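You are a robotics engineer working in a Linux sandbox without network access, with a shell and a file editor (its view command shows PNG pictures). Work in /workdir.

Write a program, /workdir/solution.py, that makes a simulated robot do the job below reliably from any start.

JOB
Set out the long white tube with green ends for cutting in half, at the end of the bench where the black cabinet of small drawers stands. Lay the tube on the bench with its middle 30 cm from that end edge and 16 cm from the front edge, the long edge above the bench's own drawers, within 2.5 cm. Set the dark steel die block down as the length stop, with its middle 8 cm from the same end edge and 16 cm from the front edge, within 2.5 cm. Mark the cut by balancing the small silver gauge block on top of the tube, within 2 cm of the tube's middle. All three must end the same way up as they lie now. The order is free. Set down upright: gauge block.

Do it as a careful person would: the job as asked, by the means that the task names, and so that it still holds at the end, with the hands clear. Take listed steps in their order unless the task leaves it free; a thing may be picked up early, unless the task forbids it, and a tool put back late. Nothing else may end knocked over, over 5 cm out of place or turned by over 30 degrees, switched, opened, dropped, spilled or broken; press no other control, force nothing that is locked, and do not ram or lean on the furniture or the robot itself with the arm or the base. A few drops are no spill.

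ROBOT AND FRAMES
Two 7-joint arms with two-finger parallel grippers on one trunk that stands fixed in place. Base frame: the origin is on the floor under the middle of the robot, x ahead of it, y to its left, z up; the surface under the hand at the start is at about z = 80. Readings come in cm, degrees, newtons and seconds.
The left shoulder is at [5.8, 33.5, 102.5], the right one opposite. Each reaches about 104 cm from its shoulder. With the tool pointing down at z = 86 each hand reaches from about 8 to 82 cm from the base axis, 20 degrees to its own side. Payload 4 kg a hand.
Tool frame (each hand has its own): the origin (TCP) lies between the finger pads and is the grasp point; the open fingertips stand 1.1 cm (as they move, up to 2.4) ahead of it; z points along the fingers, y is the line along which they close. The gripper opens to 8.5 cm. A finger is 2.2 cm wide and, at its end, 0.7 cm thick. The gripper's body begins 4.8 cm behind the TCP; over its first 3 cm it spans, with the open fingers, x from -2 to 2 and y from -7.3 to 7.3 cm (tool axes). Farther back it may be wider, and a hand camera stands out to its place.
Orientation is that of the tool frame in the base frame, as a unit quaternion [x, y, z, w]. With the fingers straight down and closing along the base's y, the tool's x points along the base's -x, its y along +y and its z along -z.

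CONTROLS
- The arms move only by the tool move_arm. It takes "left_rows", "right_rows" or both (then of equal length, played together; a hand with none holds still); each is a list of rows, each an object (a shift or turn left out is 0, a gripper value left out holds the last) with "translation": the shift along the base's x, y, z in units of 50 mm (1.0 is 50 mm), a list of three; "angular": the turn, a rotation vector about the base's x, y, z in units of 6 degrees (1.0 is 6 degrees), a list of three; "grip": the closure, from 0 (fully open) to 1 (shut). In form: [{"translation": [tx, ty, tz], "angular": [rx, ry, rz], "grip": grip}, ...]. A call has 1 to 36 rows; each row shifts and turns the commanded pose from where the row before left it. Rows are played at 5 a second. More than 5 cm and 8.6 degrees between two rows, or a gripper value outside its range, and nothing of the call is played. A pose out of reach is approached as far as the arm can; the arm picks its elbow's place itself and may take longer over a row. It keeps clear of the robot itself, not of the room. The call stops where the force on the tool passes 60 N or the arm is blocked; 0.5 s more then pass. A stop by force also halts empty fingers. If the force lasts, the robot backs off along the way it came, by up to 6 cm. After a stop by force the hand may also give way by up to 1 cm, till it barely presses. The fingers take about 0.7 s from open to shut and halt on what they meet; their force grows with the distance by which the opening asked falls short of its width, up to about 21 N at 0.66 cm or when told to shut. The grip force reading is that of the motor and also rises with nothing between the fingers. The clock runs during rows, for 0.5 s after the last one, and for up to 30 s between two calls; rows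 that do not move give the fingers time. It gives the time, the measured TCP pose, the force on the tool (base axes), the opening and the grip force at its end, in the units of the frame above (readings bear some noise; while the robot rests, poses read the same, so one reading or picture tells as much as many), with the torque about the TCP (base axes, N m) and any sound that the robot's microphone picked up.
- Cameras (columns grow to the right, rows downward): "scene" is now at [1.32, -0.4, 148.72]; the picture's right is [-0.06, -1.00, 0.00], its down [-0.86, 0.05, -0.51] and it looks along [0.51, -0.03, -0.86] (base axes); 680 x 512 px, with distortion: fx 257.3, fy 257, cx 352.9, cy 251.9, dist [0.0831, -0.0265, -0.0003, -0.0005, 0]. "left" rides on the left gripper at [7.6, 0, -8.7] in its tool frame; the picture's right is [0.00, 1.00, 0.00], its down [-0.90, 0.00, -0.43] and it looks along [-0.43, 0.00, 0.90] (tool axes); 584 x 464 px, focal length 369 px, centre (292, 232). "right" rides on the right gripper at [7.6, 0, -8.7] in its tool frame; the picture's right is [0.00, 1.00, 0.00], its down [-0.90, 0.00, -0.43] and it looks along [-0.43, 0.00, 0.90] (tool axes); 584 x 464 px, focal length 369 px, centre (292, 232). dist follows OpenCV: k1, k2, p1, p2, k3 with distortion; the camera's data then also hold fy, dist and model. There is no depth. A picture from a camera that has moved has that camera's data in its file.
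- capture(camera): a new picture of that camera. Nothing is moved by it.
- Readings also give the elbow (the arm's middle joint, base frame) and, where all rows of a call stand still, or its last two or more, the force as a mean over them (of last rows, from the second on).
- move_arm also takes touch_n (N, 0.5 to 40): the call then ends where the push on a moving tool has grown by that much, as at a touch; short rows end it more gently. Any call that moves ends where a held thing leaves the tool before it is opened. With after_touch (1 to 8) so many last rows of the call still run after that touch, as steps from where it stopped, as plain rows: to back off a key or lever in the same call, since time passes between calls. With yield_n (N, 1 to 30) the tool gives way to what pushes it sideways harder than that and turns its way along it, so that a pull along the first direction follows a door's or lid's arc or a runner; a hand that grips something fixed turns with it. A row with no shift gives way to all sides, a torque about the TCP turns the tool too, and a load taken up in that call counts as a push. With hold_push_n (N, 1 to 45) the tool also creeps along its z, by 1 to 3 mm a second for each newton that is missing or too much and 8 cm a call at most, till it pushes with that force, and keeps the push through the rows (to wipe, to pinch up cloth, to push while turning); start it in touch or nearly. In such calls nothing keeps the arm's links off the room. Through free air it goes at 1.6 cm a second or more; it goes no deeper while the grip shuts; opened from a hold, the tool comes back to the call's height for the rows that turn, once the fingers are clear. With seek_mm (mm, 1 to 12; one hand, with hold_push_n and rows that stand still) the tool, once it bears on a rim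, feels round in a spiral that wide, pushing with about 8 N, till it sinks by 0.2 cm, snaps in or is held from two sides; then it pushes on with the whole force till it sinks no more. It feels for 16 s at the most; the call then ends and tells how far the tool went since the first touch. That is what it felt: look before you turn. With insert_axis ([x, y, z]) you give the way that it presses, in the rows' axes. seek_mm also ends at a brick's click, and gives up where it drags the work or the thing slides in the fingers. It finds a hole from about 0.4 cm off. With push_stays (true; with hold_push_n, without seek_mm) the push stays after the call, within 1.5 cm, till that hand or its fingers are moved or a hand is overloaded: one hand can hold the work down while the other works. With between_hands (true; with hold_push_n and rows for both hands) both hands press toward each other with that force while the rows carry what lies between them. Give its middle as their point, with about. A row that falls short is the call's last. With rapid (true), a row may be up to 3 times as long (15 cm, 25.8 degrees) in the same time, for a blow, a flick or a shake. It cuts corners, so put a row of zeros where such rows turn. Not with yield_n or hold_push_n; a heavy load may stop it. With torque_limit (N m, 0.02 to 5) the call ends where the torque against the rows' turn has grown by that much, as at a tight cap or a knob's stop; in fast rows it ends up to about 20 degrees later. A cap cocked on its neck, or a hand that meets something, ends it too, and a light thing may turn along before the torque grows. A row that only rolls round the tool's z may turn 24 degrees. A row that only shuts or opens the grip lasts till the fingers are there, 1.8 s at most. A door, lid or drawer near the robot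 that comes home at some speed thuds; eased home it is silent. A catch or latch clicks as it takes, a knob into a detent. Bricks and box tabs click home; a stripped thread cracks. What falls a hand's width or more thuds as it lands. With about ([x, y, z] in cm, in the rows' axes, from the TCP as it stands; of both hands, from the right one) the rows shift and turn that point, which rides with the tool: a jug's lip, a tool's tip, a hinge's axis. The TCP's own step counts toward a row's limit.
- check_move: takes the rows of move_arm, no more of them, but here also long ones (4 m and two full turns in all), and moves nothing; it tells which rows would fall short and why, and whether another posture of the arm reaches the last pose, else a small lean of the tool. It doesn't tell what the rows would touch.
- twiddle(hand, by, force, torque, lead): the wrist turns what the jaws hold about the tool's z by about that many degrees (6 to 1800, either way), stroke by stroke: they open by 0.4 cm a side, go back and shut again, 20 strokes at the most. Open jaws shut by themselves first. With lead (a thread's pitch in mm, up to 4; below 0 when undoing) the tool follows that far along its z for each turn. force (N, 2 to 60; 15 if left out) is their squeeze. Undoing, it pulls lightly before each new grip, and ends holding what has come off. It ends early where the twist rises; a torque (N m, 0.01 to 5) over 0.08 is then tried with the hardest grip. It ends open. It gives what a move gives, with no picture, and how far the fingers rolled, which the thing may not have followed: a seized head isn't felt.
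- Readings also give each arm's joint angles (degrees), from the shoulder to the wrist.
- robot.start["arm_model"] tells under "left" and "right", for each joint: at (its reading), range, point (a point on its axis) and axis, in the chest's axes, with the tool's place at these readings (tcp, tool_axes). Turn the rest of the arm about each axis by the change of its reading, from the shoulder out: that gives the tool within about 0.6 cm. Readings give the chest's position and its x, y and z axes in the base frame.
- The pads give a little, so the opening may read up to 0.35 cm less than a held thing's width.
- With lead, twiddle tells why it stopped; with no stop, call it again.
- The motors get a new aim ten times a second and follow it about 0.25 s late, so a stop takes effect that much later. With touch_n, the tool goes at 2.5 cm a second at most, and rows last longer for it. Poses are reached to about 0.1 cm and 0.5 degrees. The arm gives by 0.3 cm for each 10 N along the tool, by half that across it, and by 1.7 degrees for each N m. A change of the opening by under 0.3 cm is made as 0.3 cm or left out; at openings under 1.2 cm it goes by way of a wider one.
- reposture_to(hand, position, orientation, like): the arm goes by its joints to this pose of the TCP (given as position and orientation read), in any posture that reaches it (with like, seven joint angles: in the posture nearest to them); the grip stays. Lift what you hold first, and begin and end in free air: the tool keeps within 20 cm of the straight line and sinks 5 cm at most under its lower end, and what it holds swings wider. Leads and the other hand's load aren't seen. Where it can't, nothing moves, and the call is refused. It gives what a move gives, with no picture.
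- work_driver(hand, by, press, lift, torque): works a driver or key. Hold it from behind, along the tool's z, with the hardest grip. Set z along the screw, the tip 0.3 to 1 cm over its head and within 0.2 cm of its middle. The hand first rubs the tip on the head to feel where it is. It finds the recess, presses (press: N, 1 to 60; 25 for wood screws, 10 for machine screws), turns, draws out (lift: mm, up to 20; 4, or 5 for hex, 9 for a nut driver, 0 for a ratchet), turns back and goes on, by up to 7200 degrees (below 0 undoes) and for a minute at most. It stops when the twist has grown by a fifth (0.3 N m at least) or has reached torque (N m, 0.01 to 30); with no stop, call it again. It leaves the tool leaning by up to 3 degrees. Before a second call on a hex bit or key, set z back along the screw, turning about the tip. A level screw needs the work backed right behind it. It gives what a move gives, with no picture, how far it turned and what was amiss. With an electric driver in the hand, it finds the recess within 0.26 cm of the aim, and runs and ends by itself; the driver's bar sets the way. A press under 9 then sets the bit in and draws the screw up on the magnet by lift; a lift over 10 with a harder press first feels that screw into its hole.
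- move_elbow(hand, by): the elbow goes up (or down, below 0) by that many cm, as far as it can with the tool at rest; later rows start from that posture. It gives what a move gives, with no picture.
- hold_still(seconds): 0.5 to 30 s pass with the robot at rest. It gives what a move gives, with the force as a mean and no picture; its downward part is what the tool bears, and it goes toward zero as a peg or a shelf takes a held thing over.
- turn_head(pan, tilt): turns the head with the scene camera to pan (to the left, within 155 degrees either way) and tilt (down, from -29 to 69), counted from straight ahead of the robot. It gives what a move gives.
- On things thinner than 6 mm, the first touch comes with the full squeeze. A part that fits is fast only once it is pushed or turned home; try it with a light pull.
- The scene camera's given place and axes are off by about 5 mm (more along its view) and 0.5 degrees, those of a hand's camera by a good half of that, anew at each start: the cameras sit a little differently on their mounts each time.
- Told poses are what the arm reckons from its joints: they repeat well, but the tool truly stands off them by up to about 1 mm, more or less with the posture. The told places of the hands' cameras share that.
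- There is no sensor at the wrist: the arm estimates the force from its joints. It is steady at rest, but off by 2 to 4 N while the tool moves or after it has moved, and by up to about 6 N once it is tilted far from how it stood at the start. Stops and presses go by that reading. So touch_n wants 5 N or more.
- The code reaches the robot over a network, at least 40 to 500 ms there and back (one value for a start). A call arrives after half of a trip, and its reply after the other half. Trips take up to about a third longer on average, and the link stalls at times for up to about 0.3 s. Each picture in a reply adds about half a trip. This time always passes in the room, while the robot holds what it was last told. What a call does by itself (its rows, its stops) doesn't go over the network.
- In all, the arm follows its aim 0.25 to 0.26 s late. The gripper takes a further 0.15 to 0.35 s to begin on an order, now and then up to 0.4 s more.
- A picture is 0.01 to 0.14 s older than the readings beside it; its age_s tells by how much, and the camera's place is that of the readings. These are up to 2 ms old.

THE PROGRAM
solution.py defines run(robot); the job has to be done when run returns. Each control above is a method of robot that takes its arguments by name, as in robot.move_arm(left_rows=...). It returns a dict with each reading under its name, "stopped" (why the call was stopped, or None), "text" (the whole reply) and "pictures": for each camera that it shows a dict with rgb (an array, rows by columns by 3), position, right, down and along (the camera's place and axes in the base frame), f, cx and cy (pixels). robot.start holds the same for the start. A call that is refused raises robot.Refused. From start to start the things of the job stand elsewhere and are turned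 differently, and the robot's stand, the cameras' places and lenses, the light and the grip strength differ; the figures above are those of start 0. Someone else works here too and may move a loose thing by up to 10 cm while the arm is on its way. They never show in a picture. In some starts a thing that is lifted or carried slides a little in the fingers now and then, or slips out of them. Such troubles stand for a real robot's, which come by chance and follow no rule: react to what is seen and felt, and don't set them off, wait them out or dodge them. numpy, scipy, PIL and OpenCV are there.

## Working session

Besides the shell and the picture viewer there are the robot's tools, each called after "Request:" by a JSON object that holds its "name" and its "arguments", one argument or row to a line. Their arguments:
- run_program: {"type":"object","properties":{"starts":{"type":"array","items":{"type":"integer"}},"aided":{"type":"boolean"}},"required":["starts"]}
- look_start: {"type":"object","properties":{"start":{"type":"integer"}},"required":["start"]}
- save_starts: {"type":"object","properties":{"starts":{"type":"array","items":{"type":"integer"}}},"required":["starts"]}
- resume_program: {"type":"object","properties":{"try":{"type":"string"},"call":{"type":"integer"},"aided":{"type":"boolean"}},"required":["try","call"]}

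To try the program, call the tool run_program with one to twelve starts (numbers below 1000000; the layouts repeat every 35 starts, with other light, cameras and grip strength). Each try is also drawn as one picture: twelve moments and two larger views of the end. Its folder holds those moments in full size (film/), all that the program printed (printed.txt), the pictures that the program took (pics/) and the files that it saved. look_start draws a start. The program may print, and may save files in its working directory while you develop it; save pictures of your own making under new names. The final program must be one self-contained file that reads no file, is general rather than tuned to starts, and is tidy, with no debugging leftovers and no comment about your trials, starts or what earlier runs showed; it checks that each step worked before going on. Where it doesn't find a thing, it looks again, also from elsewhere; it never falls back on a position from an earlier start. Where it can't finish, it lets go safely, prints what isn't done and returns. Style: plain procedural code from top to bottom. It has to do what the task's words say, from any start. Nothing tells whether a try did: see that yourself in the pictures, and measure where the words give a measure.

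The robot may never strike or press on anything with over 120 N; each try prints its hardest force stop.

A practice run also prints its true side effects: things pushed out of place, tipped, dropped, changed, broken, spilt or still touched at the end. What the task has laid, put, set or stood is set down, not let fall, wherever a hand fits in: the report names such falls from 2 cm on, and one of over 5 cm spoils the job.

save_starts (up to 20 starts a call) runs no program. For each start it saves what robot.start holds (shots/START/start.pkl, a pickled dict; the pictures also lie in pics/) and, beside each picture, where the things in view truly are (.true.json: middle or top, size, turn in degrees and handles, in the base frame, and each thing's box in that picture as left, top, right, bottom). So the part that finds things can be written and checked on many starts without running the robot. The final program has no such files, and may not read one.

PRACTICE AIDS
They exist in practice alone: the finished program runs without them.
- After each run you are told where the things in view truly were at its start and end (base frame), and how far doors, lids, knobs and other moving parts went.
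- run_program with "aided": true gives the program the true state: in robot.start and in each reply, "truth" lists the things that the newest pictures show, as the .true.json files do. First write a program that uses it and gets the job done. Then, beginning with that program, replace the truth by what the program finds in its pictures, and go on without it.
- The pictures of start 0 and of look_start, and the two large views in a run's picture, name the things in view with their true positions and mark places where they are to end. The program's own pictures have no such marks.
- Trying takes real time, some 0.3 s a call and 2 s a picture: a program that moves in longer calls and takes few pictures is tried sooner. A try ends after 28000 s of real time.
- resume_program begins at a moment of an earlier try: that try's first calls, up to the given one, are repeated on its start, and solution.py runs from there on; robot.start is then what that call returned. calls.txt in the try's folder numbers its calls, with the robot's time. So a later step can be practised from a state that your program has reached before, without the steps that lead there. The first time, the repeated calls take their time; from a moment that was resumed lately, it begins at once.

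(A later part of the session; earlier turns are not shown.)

Request:
{"name": "run_program", "arguments": {
  "starts": [22,3,8],
  "aided": true
}}

```text
start 22: the program ran to its end; ended at 197 s after 84 calls; force stops 0; side effects: none; picture: runs/007_start22/film.png
truly, at the start (base frame, cm): shipping tube middle [74.1, -5.5, 80.7], turned 90.0 degrees; tool bench top [60.5, 80.0, 80.0], turned 90.0 degrees; crimp die middle [53.6, -25.7, 81.9], turned -36.0 degrees; gauge block middle [52.8, 22.5, 81.0], turned 41.0 degrees; rag middle [60.1, 39.5, 80.2], its own corners [[70.8, 36.8, 80.1], [70.7, 36.9, 80.3], [51.2, 33.7, 80.3], [51.1, 33.5, 80.1]], 59% lying open; oil can middle [80.0, 30.1, 89.3], turned -90.0 degrees; top left small parts cabinet drawer middle [86.5, 14.6, 104.8], slid to 0.0 (shut 0.0, open 12.5); second left small parts cabinet drawer middle [86.5, 14.6, 97.5], slid to 0.0 (shut 0.0, open 12.5); third left small parts cabinet drawer middle [86.5, 14.6, 90.2], slid to 0.0 (shut 0.0, open 12.5); top second small parts cabinet drawer middle [86.5, 4.9, 104.8], slid to 0.0 (shut 0.0, open 12.5); second second small parts cabinet drawer middle [86.5, 4.9, 97.5], slid to 0.0 (shut 0.0, open 12.5); demagnetiser run button middle [62.2, 50.8, 86.8], slid to -0.0 (shut 0.0, open 0.4); third second small parts cabinet drawer middle [86.5, 4.9, 90.2], slid to 0.0 (shut 0.0, open 12.5); bottom left small parts cabinet drawer middle [86.5, 14.6, 82.9], slid to 0.0 (shut 0.0, open 12.5); tweezers middle [41.0, 50.0, 80.5], turned -90.0 degrees; top third small parts cabinet drawer middle [86.5, -4.8, 104.8], slid to 0.0 (shut 0.0, open 12.5)
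truly, at the end (base frame, cm): shipping tube middle [41.1, 0.1, 80.7], turned 90.0 degrees; crimp die middle [41.1, -21.9, 81.9], turned 0.0 degrees; gauge block middle [41.0, 0.6, 82.4], turned 90.0 degrees; tweezers middle [41.0, 50.0, 80.5], turned -90.0 degrees; demagnetiser run button middle [62.2, 50.8, 86.8], slid to -0.0 (shut 0.0, open 0.4); rag middle [60.1, 39.5, 80.2], its own corners [[70.8, 36.8, 80.1], [70.7, 36.9, 80.3], [51.2, 33.7, 80.3], [51.1, 33.5, 80.1]], 59% lying open; press punch middle [44.0, 69.7, 80.9], turned -90.0 degrees
truly, parts that move: top left small parts cabinet drawer slides from 0 (shut) to 125 (open) mm: 0 at the start, 0 to 0 on the way, 0 at the end; second left small parts cabinet drawer slides from 0 (shut) to 125 (open) mm: 0 at the start, 0 to 0 on the way, 0 at the end; third left small parts cabinet drawer slides from 0 (shut) to 125 (open) mm: 0 at the start, 0 to 0 on the way, 0 at the end; top second small parts cabinet drawer slides from 0 (shut) to 125 (open) mm: 0 at the start, 0 to 0 on the way, 0 at the end; second second small parts cabinet drawer slides from 0 (shut) to 125 (open) mm: 0 at the start, 0 to 0 on the way, 0 at the end; demagnetiser run button slides from 0 (shut) to 4 (open) mm: -0 at the start, -0 to -0 on the way, -0 at the end; third second small parts cabinet drawer slides from 0 (shut) to 125 (open) mm: 0 at the start, 0 to 0 on the way, 0 at the end; bottom left small parts cabinet drawer slides from 0 (shut) to 125 (open) mm: 0 at the start, 0 to 0 on the way, 0 at the end
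err [-0.38 -0.31] 0.0 score 0.82
#61 t=134.8 left n=12 {'touch_n': 6.0} [52.42, 22.21, 82.74] w 4.24 gf 0.0 F [-0.4, -0.2, 2.1]  
#62 t=136.9 left n=1  [52.41, 22.23, 82.73] w 1.81 gf 24.9 F [-0.2, -0.1, 2.3]  
  >#62 pick True
#63 t=143.8 left n=30  [45.39, 0.12, 84.41] w 1.81 gf 24.7 F [-1.0, 0.9, -1.0]  
   TRUE gauge block [45.4, 0.6, 82.7] 90.0 tilt 0 [81.7, 83.7]
  >#63 carry True
  >#64 tube_ends_from_head [array([ 40.59185249, -12.47605356]), array([40.74576097, 14.01974539])]
#66 t=147.3 left n=8  [40.94, 0.1, 85.85] w 1.81 gf 24.8 F [0.5, -0.8, -0.5]  
   TRUE gauge block [41.0, 0.6, 84.1] 90.0 tilt 0 [83.1, 85.1]
  >#66 carry True
#67 t=150.2 left n=12 {'touch_n': 6.0} [40.99, 0.12, 84.12] w 1.81 gf 24.5 F [-0.1, 0.5, 1.1] stopped in row 10 (left hand): TOUCH as muc 
   TRUE gauge block [41.0, 0.6, 82.4] 90.0 tilt 0 [81.4, 83.4]
  >#67 lower True
#68 t=151.6 left n=1  [40.99, 0.13, 84.12] w 4.24 gf 0.0 F [-0.1, 0.8, 1.0]  
#69 t=153.1 left n=3  [40.99, 0.12, 88.5] w 4.24 gf 0.1 F [-0.8, 0.2, -0.9]  
#70 t=156.5 left n=13  [40.95, -0.06, 92.55] w 8.51 gf 0.0 F [-0.7, 2.1, -0.9]  
  >#71 spot_tube [40.63 -0.06] -90.2 err [-0.47 -0.16] -0.2
  >#71 spot_box block [40.46  0.55] 92.0 err [-0.54 -0.05] 2.0 score 0.72
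#72 t=163.3 left n=26  [40.95, -0.02, 92.51] w 8.51 gf 0.0 F [-2.3, 1.7, 0.3]  
  >#73 spot_tube [41.26  0.13] -90.0 err [0.16 0.03] -0.0
  >#73 spot_box block [41.26  0.65] 89.0 err [0.26 0.05] -1.0 score 0.68
  >#73 inspect_tube True
#74 t=169.3 left n=22  [35.9, 42.01, 107.98] w 8.51 gf 0.2 F [0.0, -2.3, 0.6]  
#75 t=172.1 right n=6  [38.99, -21.96, 103.02] w 8.51 gf 0.1 F [-0.5, 0.4, -0.1]  
  >#76 spot_box die [ 41.01 -21.86] 0.0 err [-0.09  0.04] 0.0 score 0.95
#77 t=175.4 right n=7  [38.97, 0.02, 103.04] w 8.51 gf 0.0 F [-1.5, -1.4, -0.6]  
  >#78 spot_tube [40.96  0.09] -89.6 err [-0.14 -0.01] 0.4
#79 t=180.2 right n=13  [35.98, -41.87, 108.01] w 8.51 gf 0.0 F [-1.3, 0.7, 0.0]  
#80 t=185.4 left n=22  [41.01, 0.12, 92.44] w 8.51 gf 0.0 F [-1.7, 0.4, 1.7]  
  >#81 spot_tube [41.28  0.15] -90.0 err [0.18 0.05] -0.0
  >#81 spot_box block [41.25  0.71] 88.0 err [0.25 0.11] -2.0 score 0.70
#82 t=192.2 left n=26  [40.99, 0.23, 92.52] w 8.51 gf 0.0 F [-0.7, -1.2, 0.6]  
  >#83 spot_tube [40.64 -0.07] -90.1 err [-0.46 -0.17] -0.1
  >#83 spot_box block [40.47  0.53] 91.0 err [-0.53 -0.07] 1.0 score 0.73
  >#83 inspect_tube True
#84 t=196.4 left n=13  [36.01, 41.92, 108.02] w 8.51 gf 0.1 F [-0.6, -2.5, -0.6]  
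All three things are in place.

start 3: the program ran to its end; ended at 172 s after 81 calls; force stops 0; side effects: none; picture: runs/007_start3/film.png
truly, at the start (base frame, cm): shipping tube middle [72.2, -1.7, 80.7], turned 90.0 degrees; tool bench top [60.5, 85.0, 80.0], turned 90.0 degrees; crimp die middle [51.5, -22.0, 81.9], turned -147.0 degrees; gauge block middle [50.2, 28.0, 81.0], turned 135.0 degrees; top left small parts cabinet drawer middle [86.5, 19.6, 104.8], slid to 0.0 (shut 0.0, open 12.5); rag middle [60.1, 44.5, 80.2], its own corners [[70.8, 41.8, 80.1], [70.7, 41.9, 80.3], [51.2, 38.7, 80.3], [51.1, 38.5, 80.1]], 59% lying open; second left small parts cabinet drawer middle [86.5, 19.6, 97.5], slid to 0.0 (shut 0.0, open 12.5); top second small parts cabinet drawer middle [86.5, 9.9, 104.8], slid to 0.0 (shut 0.0, open 12.5); oil can middle [80.0, 35.1, 89.3], turned -90.0 degrees; second second small parts cabinet drawer middle [86.5, 9.9, 97.5], slid to 0.0 (shut 0.0, open 12.5); third left small parts cabinet drawer middle [86.5, 19.6, 90.2], slid to 0.0 (shut 0.0, open 12.5); third second small parts cabinet drawer middle [86.5, 9.9, 90.2], slid to 0.0 (shut 0.0, open 12.5); top third small parts cabinet drawer middle [86.5, 0.2, 104.8], slid to 0.0 (shut 0.0, open 12.5); second third small parts cabinet drawer middle [86.5, 0.2, 97.5], slid to 0.0 (shut 0.0, open 12.5); bottom left small parts cabinet drawer middle [86.5, 19.6, 82.9], slid to 0.0 (shut 0.0, open 12.5); top right small parts cabinet drawer middle [86.5, -9.5, 104.8], slid to 0.0 (shut 0.0, open 12.5)
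truly, at the end (base frame, cm): shipping tube middle [41.2, 5.4, 80.7], turned 91.0 degrees; crimp die middle [41.1, -16.5, 81.9], turned -179.0 degrees; gauge block middle [50.2, 28.0, 81.0], turned 135.0 degrees; tweezers middle [39.6, 55.0, 80.5], turned -90.0 degrees; demagnetiser run button middle [62.2, 55.8, 86.8], slid to -0.0 (shut 0.0, open 0.4); rag middle [60.1, 44.5, 80.2], its own corners [[70.8, 41.8, 80.1], [70.7, 41.9, 80.3], [51.2, 38.7, 80.3], [51.1, 38.5, 80.1]], 59% lying open; press punch middle [44.0, 74.7, 80.9], turned -90.0 degrees
truly, parts that move: top left small parts cabinet drawer slides from 0 (shut) to 125 (open) mm: 0 at the start, 0 to 0 on the way, 0 at the end; second left small parts cabinet drawer slides from 0 (shut) to 125 (open) mm: 0 at the start, 0 to 0 on the way, 0 at the end; top second small parts cabinet drawer slides from 0 (shut) to 125 (open) mm: 0 at the start, 0 to 0 on the way, 0 at the end; second second small parts cabinet drawer slides from 0 (shut) to 125 (open) mm: 0 at the start, 0 to 0 on the way, 0 at the end; third left small parts cabinet drawer slides from 0 (shut) to 125 (open) mm: 0 at the start, 0 to 0 on the way, 0 at the end; third second small parts cabinet drawer slides from 0 (shut) to 125 (open) mm: 0 at the start, 0 to 0 on the way, 0 at the end; top third small parts cabinet drawer slides from 0 (shut) to 125 (open) mm: 0 at the start, 0 to 0 on the way, 0 at the end; second third small parts cabinet drawer slides from 0 (shut) to 125 (open) mm: 0 at the start, 0 to 0 on the way, 0 at the end
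.0 tilt 0 [80.0, 81.4]
  >#49 carry True
#50 t=92.4 right n=13 {'touch_n': 6.0} [40.94, 5.49, 84.38] w 0.0 gf 15.1 F [0.7, 1.6, 0.1] stopped in row 1 (right hand): the held thing left the tool; the comma 
  >#50 lower True
#51 t=93.5 right n=3  [40.94, 5.52, 88.51] w 0.0 gf 15.4 F [0.9, 0.6, -0.4]  
#52 t=97.3 right n=15  [35.95, -42.11, 108.02] w 8.47 gf 0.1 F [0.3, 2.1, 0.0]  
#53 t=100.1 left n=11  [38.85, 5.49, 103.0] w 8.51 gf 0.0 F [0.0, -0.8, 0.6]  
  >#54 spot_tube [41.56  5.29] 90.4 err [ 0.36 -0.11] -0.6
#55 t=106.8 left n=26  [41.56, 5.26, 92.59] w 8.51 gf 0.1 F [-0.3, -0.8, 1.5]  
  >#56 spot_tube None
  >#56 inspect_tube False
#57 t=111.9 left n=22  [36.09, 42.01, 108.01] w 8.51 gf 0.0 F [0.9, -0.4, -0.4]  
#58 t=114.1 right n=8  [39.16, -16.26, 102.9] w 8.47 gf 0.0 F [1.6, 0.5, 0.6]  
  >#59 spot_box die [ 41.16 -16.29] 1.0 err [0.06 0.21] 0.0 score 0.95
#60 t=117.1 right n=8  [35.99, -42.07, 108.05] w 8.47 gf 0.0 F [1.0, 2.1, -0.5]  
#61 t=120.6 left n=11  [39.55, 5.44, 103.03] w 8.51 gf 0.0 F [0.9, -0.4, -1.2]  
  >#62 spot_tube [41.54  5.29] 90.4 err [ 0.34 -0.11] -0.6
#63 t=126.7 left n=26  [41.67, 5.15, 92.38] w 8.51 gf 0.2 F [-0.4, -1.1, -0.6]  
  >#64 spot_tube None
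  >#64 inspect_tube False
#65 t=132.1 left n=22  [35.9, 42.07, 108.03] w 8.51 gf 0.0 F [1.0, -0.8, -0.9]  
#66 t=134.4 right n=8  [39.24, -16.24, 102.96] w 8.47 gf 0.1 F [-1.5, 2.5, 0.9]  
  >#67 spot_box die [ 41.16 -16.32] 1.0 err [0.06 0.18] 0.0 score 0.96
#68 t=137.4 right n=8  [35.84, -42.06, 108.1] w 8.47 gf 0.0 F [-0.4, 1.5, -1.3]  
#69 t=140.1 left n=11  [39.55, 5.24, 103.02] w 8.51 gf 0.2 F [0.3, -0.3, -0.2]  
  >#70 spot_tube [41.54  5.22] 90.4 err [ 0.34 -0.18] -0.6
#71 t=146.8 left n=26  [41.59, 5.19, 92.67] w 8.51 gf 0.0 F [0.1, 0.2, -0.9]  
  >#72 spot_tube None
  >#72 inspect_tube False
#73 t=152.1 left n=22  [36.1, 41.93, 108.04] w 8.51 gf 0.1 F [-0.3, -0.3, -0.9]  
#74 t=154.5 right n=8  [39.13, -16.3, 102.92] w 8.47 gf 0.0 F [-0.8, 0.1, 0.6]  
  >#75 spot_box die [ 41.18 -16.33] 1.0 err [0.08 0.17] 0.0 score 0.95
#76 t=157.6 right n=8  [35.97, -42.01, 108.05] w 8.47 gf 0.1 F [-1.4, 0.6, 1.3]  
#77 t=160.5 left n=11  [39.53, 5.15, 103.06] w 8.51 gf 0.0 F [0.1, 0.2, -0.4]  
  >#78 spot_tube [41.56  5.31] 90.5 err [ 0.36 -0.09] -0.5
#79 t=166.4 left n=26  [41.57, 5.46, 92.42] w 8.51 gf 0.0 F [0.5, -0.6, -0.1]  
  >#80 spot_tube None
  >#80 inspect_tube False
#81 t=171.7 left n=22  [36.03, 41.99, 108.02] w 8.51 gf 0.0 F [0.0, -1.8, -0.6]  
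Not in place: block

start 8: the program ran to its end; ended at 198 s after 84 calls; force stops 0; side effects: none; picture: runs/007_start8/film.png
truly, at the start (base frame, cm): shipping tube middle [75.2, -3.3, 80.7], turned 90.0 degrees; tool bench top [65.5, 80.0, 80.0], turned 90.0 degrees; crimp die middle [55.3, -18.0, 81.9], turned 151.0 degrees; gauge block middle [57.6, 27.8, 81.0], turned 155.0 degrees; rag middle [65.1, 39.6, 80.2], its own corners [[75.8, 36.8, 80.1], [75.7, 36.9, 80.3], [56.2, 33.7, 80.3], [56.1, 33.5, 80.1]], 59% lying open; tweezers middle [43.7, 50.0, 80.5], turned -90.0 degrees; top right small parts cabinet drawer middle [91.5, -14.5, 104.8], slid to 0.0 (shut 0.0, open 12.5)
truly, at the end (base frame, cm): shipping tube middle [46.1, 0.2, 80.7], turned 90.0 degrees; tool bench top [65.5, 80.0, 80.0], turned 90.0 degrees; crimp die middle [46.1, -21.6, 81.9], turned -180.0 degrees; gauge block middle [46.0, 0.4, 82.4], turned 90.0 degrees; tweezers middle [43.7, 50.0, 80.5], turned -90.0 degrees; demagnetiser run button middle [67.2, 50.8, 86.8], slid to -0.0 (shut 0.0, open 0.4); rag middle [65.1, 39.6, 80.2], its own corners [[75.8, 36.8, 80.1], [75.7, 36.9, 80.3], [56.2, 33.7, 80.3], [56.1, 33.5, 80.1]], 59% lying open; press punch middle [49.0, 69.7, 80.9], turned -90.0 degrees
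truly, parts that move: top right small parts cabinet drawer slides from 0 (shut) to 125 (open) mm: 0 at the start, 0 to 0 on the way, 0 at the end; demagnetiser run button slides from 0 (shut) to 4 (open) mm: -0 at the start, -0 to -0 on the way, -0 at the end; tool bench upper drawer slides from 0 (shut) to 336 (open) mm: 0 at the start, 0 to 0 on the way, 0 at the end; second right small parts cabinet drawer slides from 0 (shut) to 125 (open) mm: 0 at the start, 0 to 0 on the way, 0 at the end; top third small parts cabinet drawer slides from 0 (shut) to 125 (open) mm: 0 at the start, 0 to 0 on the way, 0 at the end; second third small parts cabinet drawer slides from 0 (shut) to 125 (open) mm: 0 at the start, 0 to 0 on the way, 0 at the end; third right small parts cabinet drawer slides from 0 (shut) to 125 (open) mm: 0 at the start, 0 to 0 on the way, 0 at the end; third third small parts cabinet drawer slides from 0 (shut) to 125 (open) mm: 0 at the start, 0 to 0 on the way, 0 at the end
 -0.12] 1.0 score 0.80
#61 t=134.4 left n=12 {'touch_n': 6.0} [57.59, 27.7, 82.65] w 4.25 gf 0.1 F [-1.8, -0.5, 1.4]  
#62 t=136.3 left n=1  [57.58, 27.71, 82.69] w 1.8 gf 21.8 F [-2.5, -0.2, 1.6]  
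   TRUE gauge block [57.5, 27.7, 81.0] 156.0 tilt 0 [80.0, 82.0]
  >#62 pick True
#63 t=145.1 left n=36  [50.56, 0.59, 84.37] w 1.8 gf 21.6 F [-0.2, 0.1, -0.2]  
   TRUE gauge block [50.5, 0.6, 82.7] 90.0 tilt 0 [81.7, 83.7]
  >#63 carry True
  >#64 tube_ends_from_head [array([ 46.5951813 , -13.69966611])]
#66 t=148.7 left n=9  [46.05, 0.37, 85.89] w 1.8 gf 21.6 F [-2.4, 0.5, -1.2]  
   TRUE gauge block [46.0, 0.4, 84.2] 90.0 tilt 0 [83.2, 85.2]
  >#66 carry True
#67 t=151.7 left n=12 {'touch_n': 6.0} [46.03, 0.42, 84.09] w 1.8 gf 21.6 F [-2.8, 1.3, 2.5] stopped in row 11 (left hand): TOUCH as muc 
   TRUE gauge block [46.0, 0.4, 82.4] 90.0 tilt 0 [81.4, 83.4]
  >#67 lower True
#68 t=153.1 left n=1  [46.04, 0.41, 84.09] w 4.25 gf 0.0 F [-2.7, 1.0, 1.9]  
#69 t=154.6 left n=3  [46.03, 0.33, 88.45] w 4.25 gf 0.3 F [-2.2, 0.4, -0.8]  
#70 t=158.0 left n=13  [46.02, 0.34, 92.49] w 8.51 gf 0.1 F [-1.5, 0.3, 1.5]  
  >#71 spot_tube [45.87  0.53] 90.4 err [-0.23  0.33] 0.4
  >#71 spot_box block [45.69  0.78] 92.0 err [-0.31  0.38] 2.0 score 0.78
#72 t=164.7 left n=26  [45.99, 0.37, 92.55] w 8.51 gf 0.1 F [-2.2, 0.4, 0.9]  
  >#73 spot_tube [46.15  0.13] 90.4 err [ 0.05 -0.07] 0.4
  >#73 spot_box block [46.26  0.45] 89.0 err [0.26 0.05] -1.0 score 0.72
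  >#73 inspect_tube True
#74 t=170.8 left n=22  [36.14, 41.91, 107.92] w 8.51 gf 0.0 F [0.2, 0.2, 0.3]  
#75 t=173.0 right n=7  [44.23, -21.39, 102.9] w 8.51 gf 0.0 F [1.0, 1.0, -0.8]  
  >#76 spot_box die [ 46.28 -21.39] 0.0 err [0.18 0.21] 0.0 score 0.90
#77 t=176.3 right n=7  [43.94, 0.35, 102.95] w 8.51 gf 0.1 F [0.2, 0.5, -0.6]  
  >#78 spot_tube [46.25  0.39] 90.7 err [0.15 0.19] 0.7
#79 t=180.5 right n=13  [36.03, -42.05, 108.13] w 8.51 gf 0.2 F [0.0, 0.5, -0.8]  
#80 t=185.8 left n=22  [46.21, 0.37, 92.55] w 8.51 gf 0.0 F [-1.0, 1.6, 2.6]  
  >#81 spot_tube [46.15  0.16] 90.4 err [ 0.05 -0.04] 0.4
  >#81 spot_box block [46.21  0.45] 89.0 err [0.21 0.05] -1.0 score 0.74
#82 t=192.5 left n=26  [46.25, 0.42, 92.59] w 8.51 gf 0.1 F [-0.8, -0.1, 1.5]  
  >#83 spot_tube [45.84  0.51] 90.4 err [-0.26  0.31] 0.4
  >#83 spot_box block [45.7   0.79] 92.0 err [-0.3   0.39] 2.0 score 0.77
  >#83 inspect_tube True
#84 t=197.7 left n=14  [36.01, 41.94, 107.94] w 8.51 gf 0.0 F [-0.7, -0.2, 0.5]  
All three things are in place.
```

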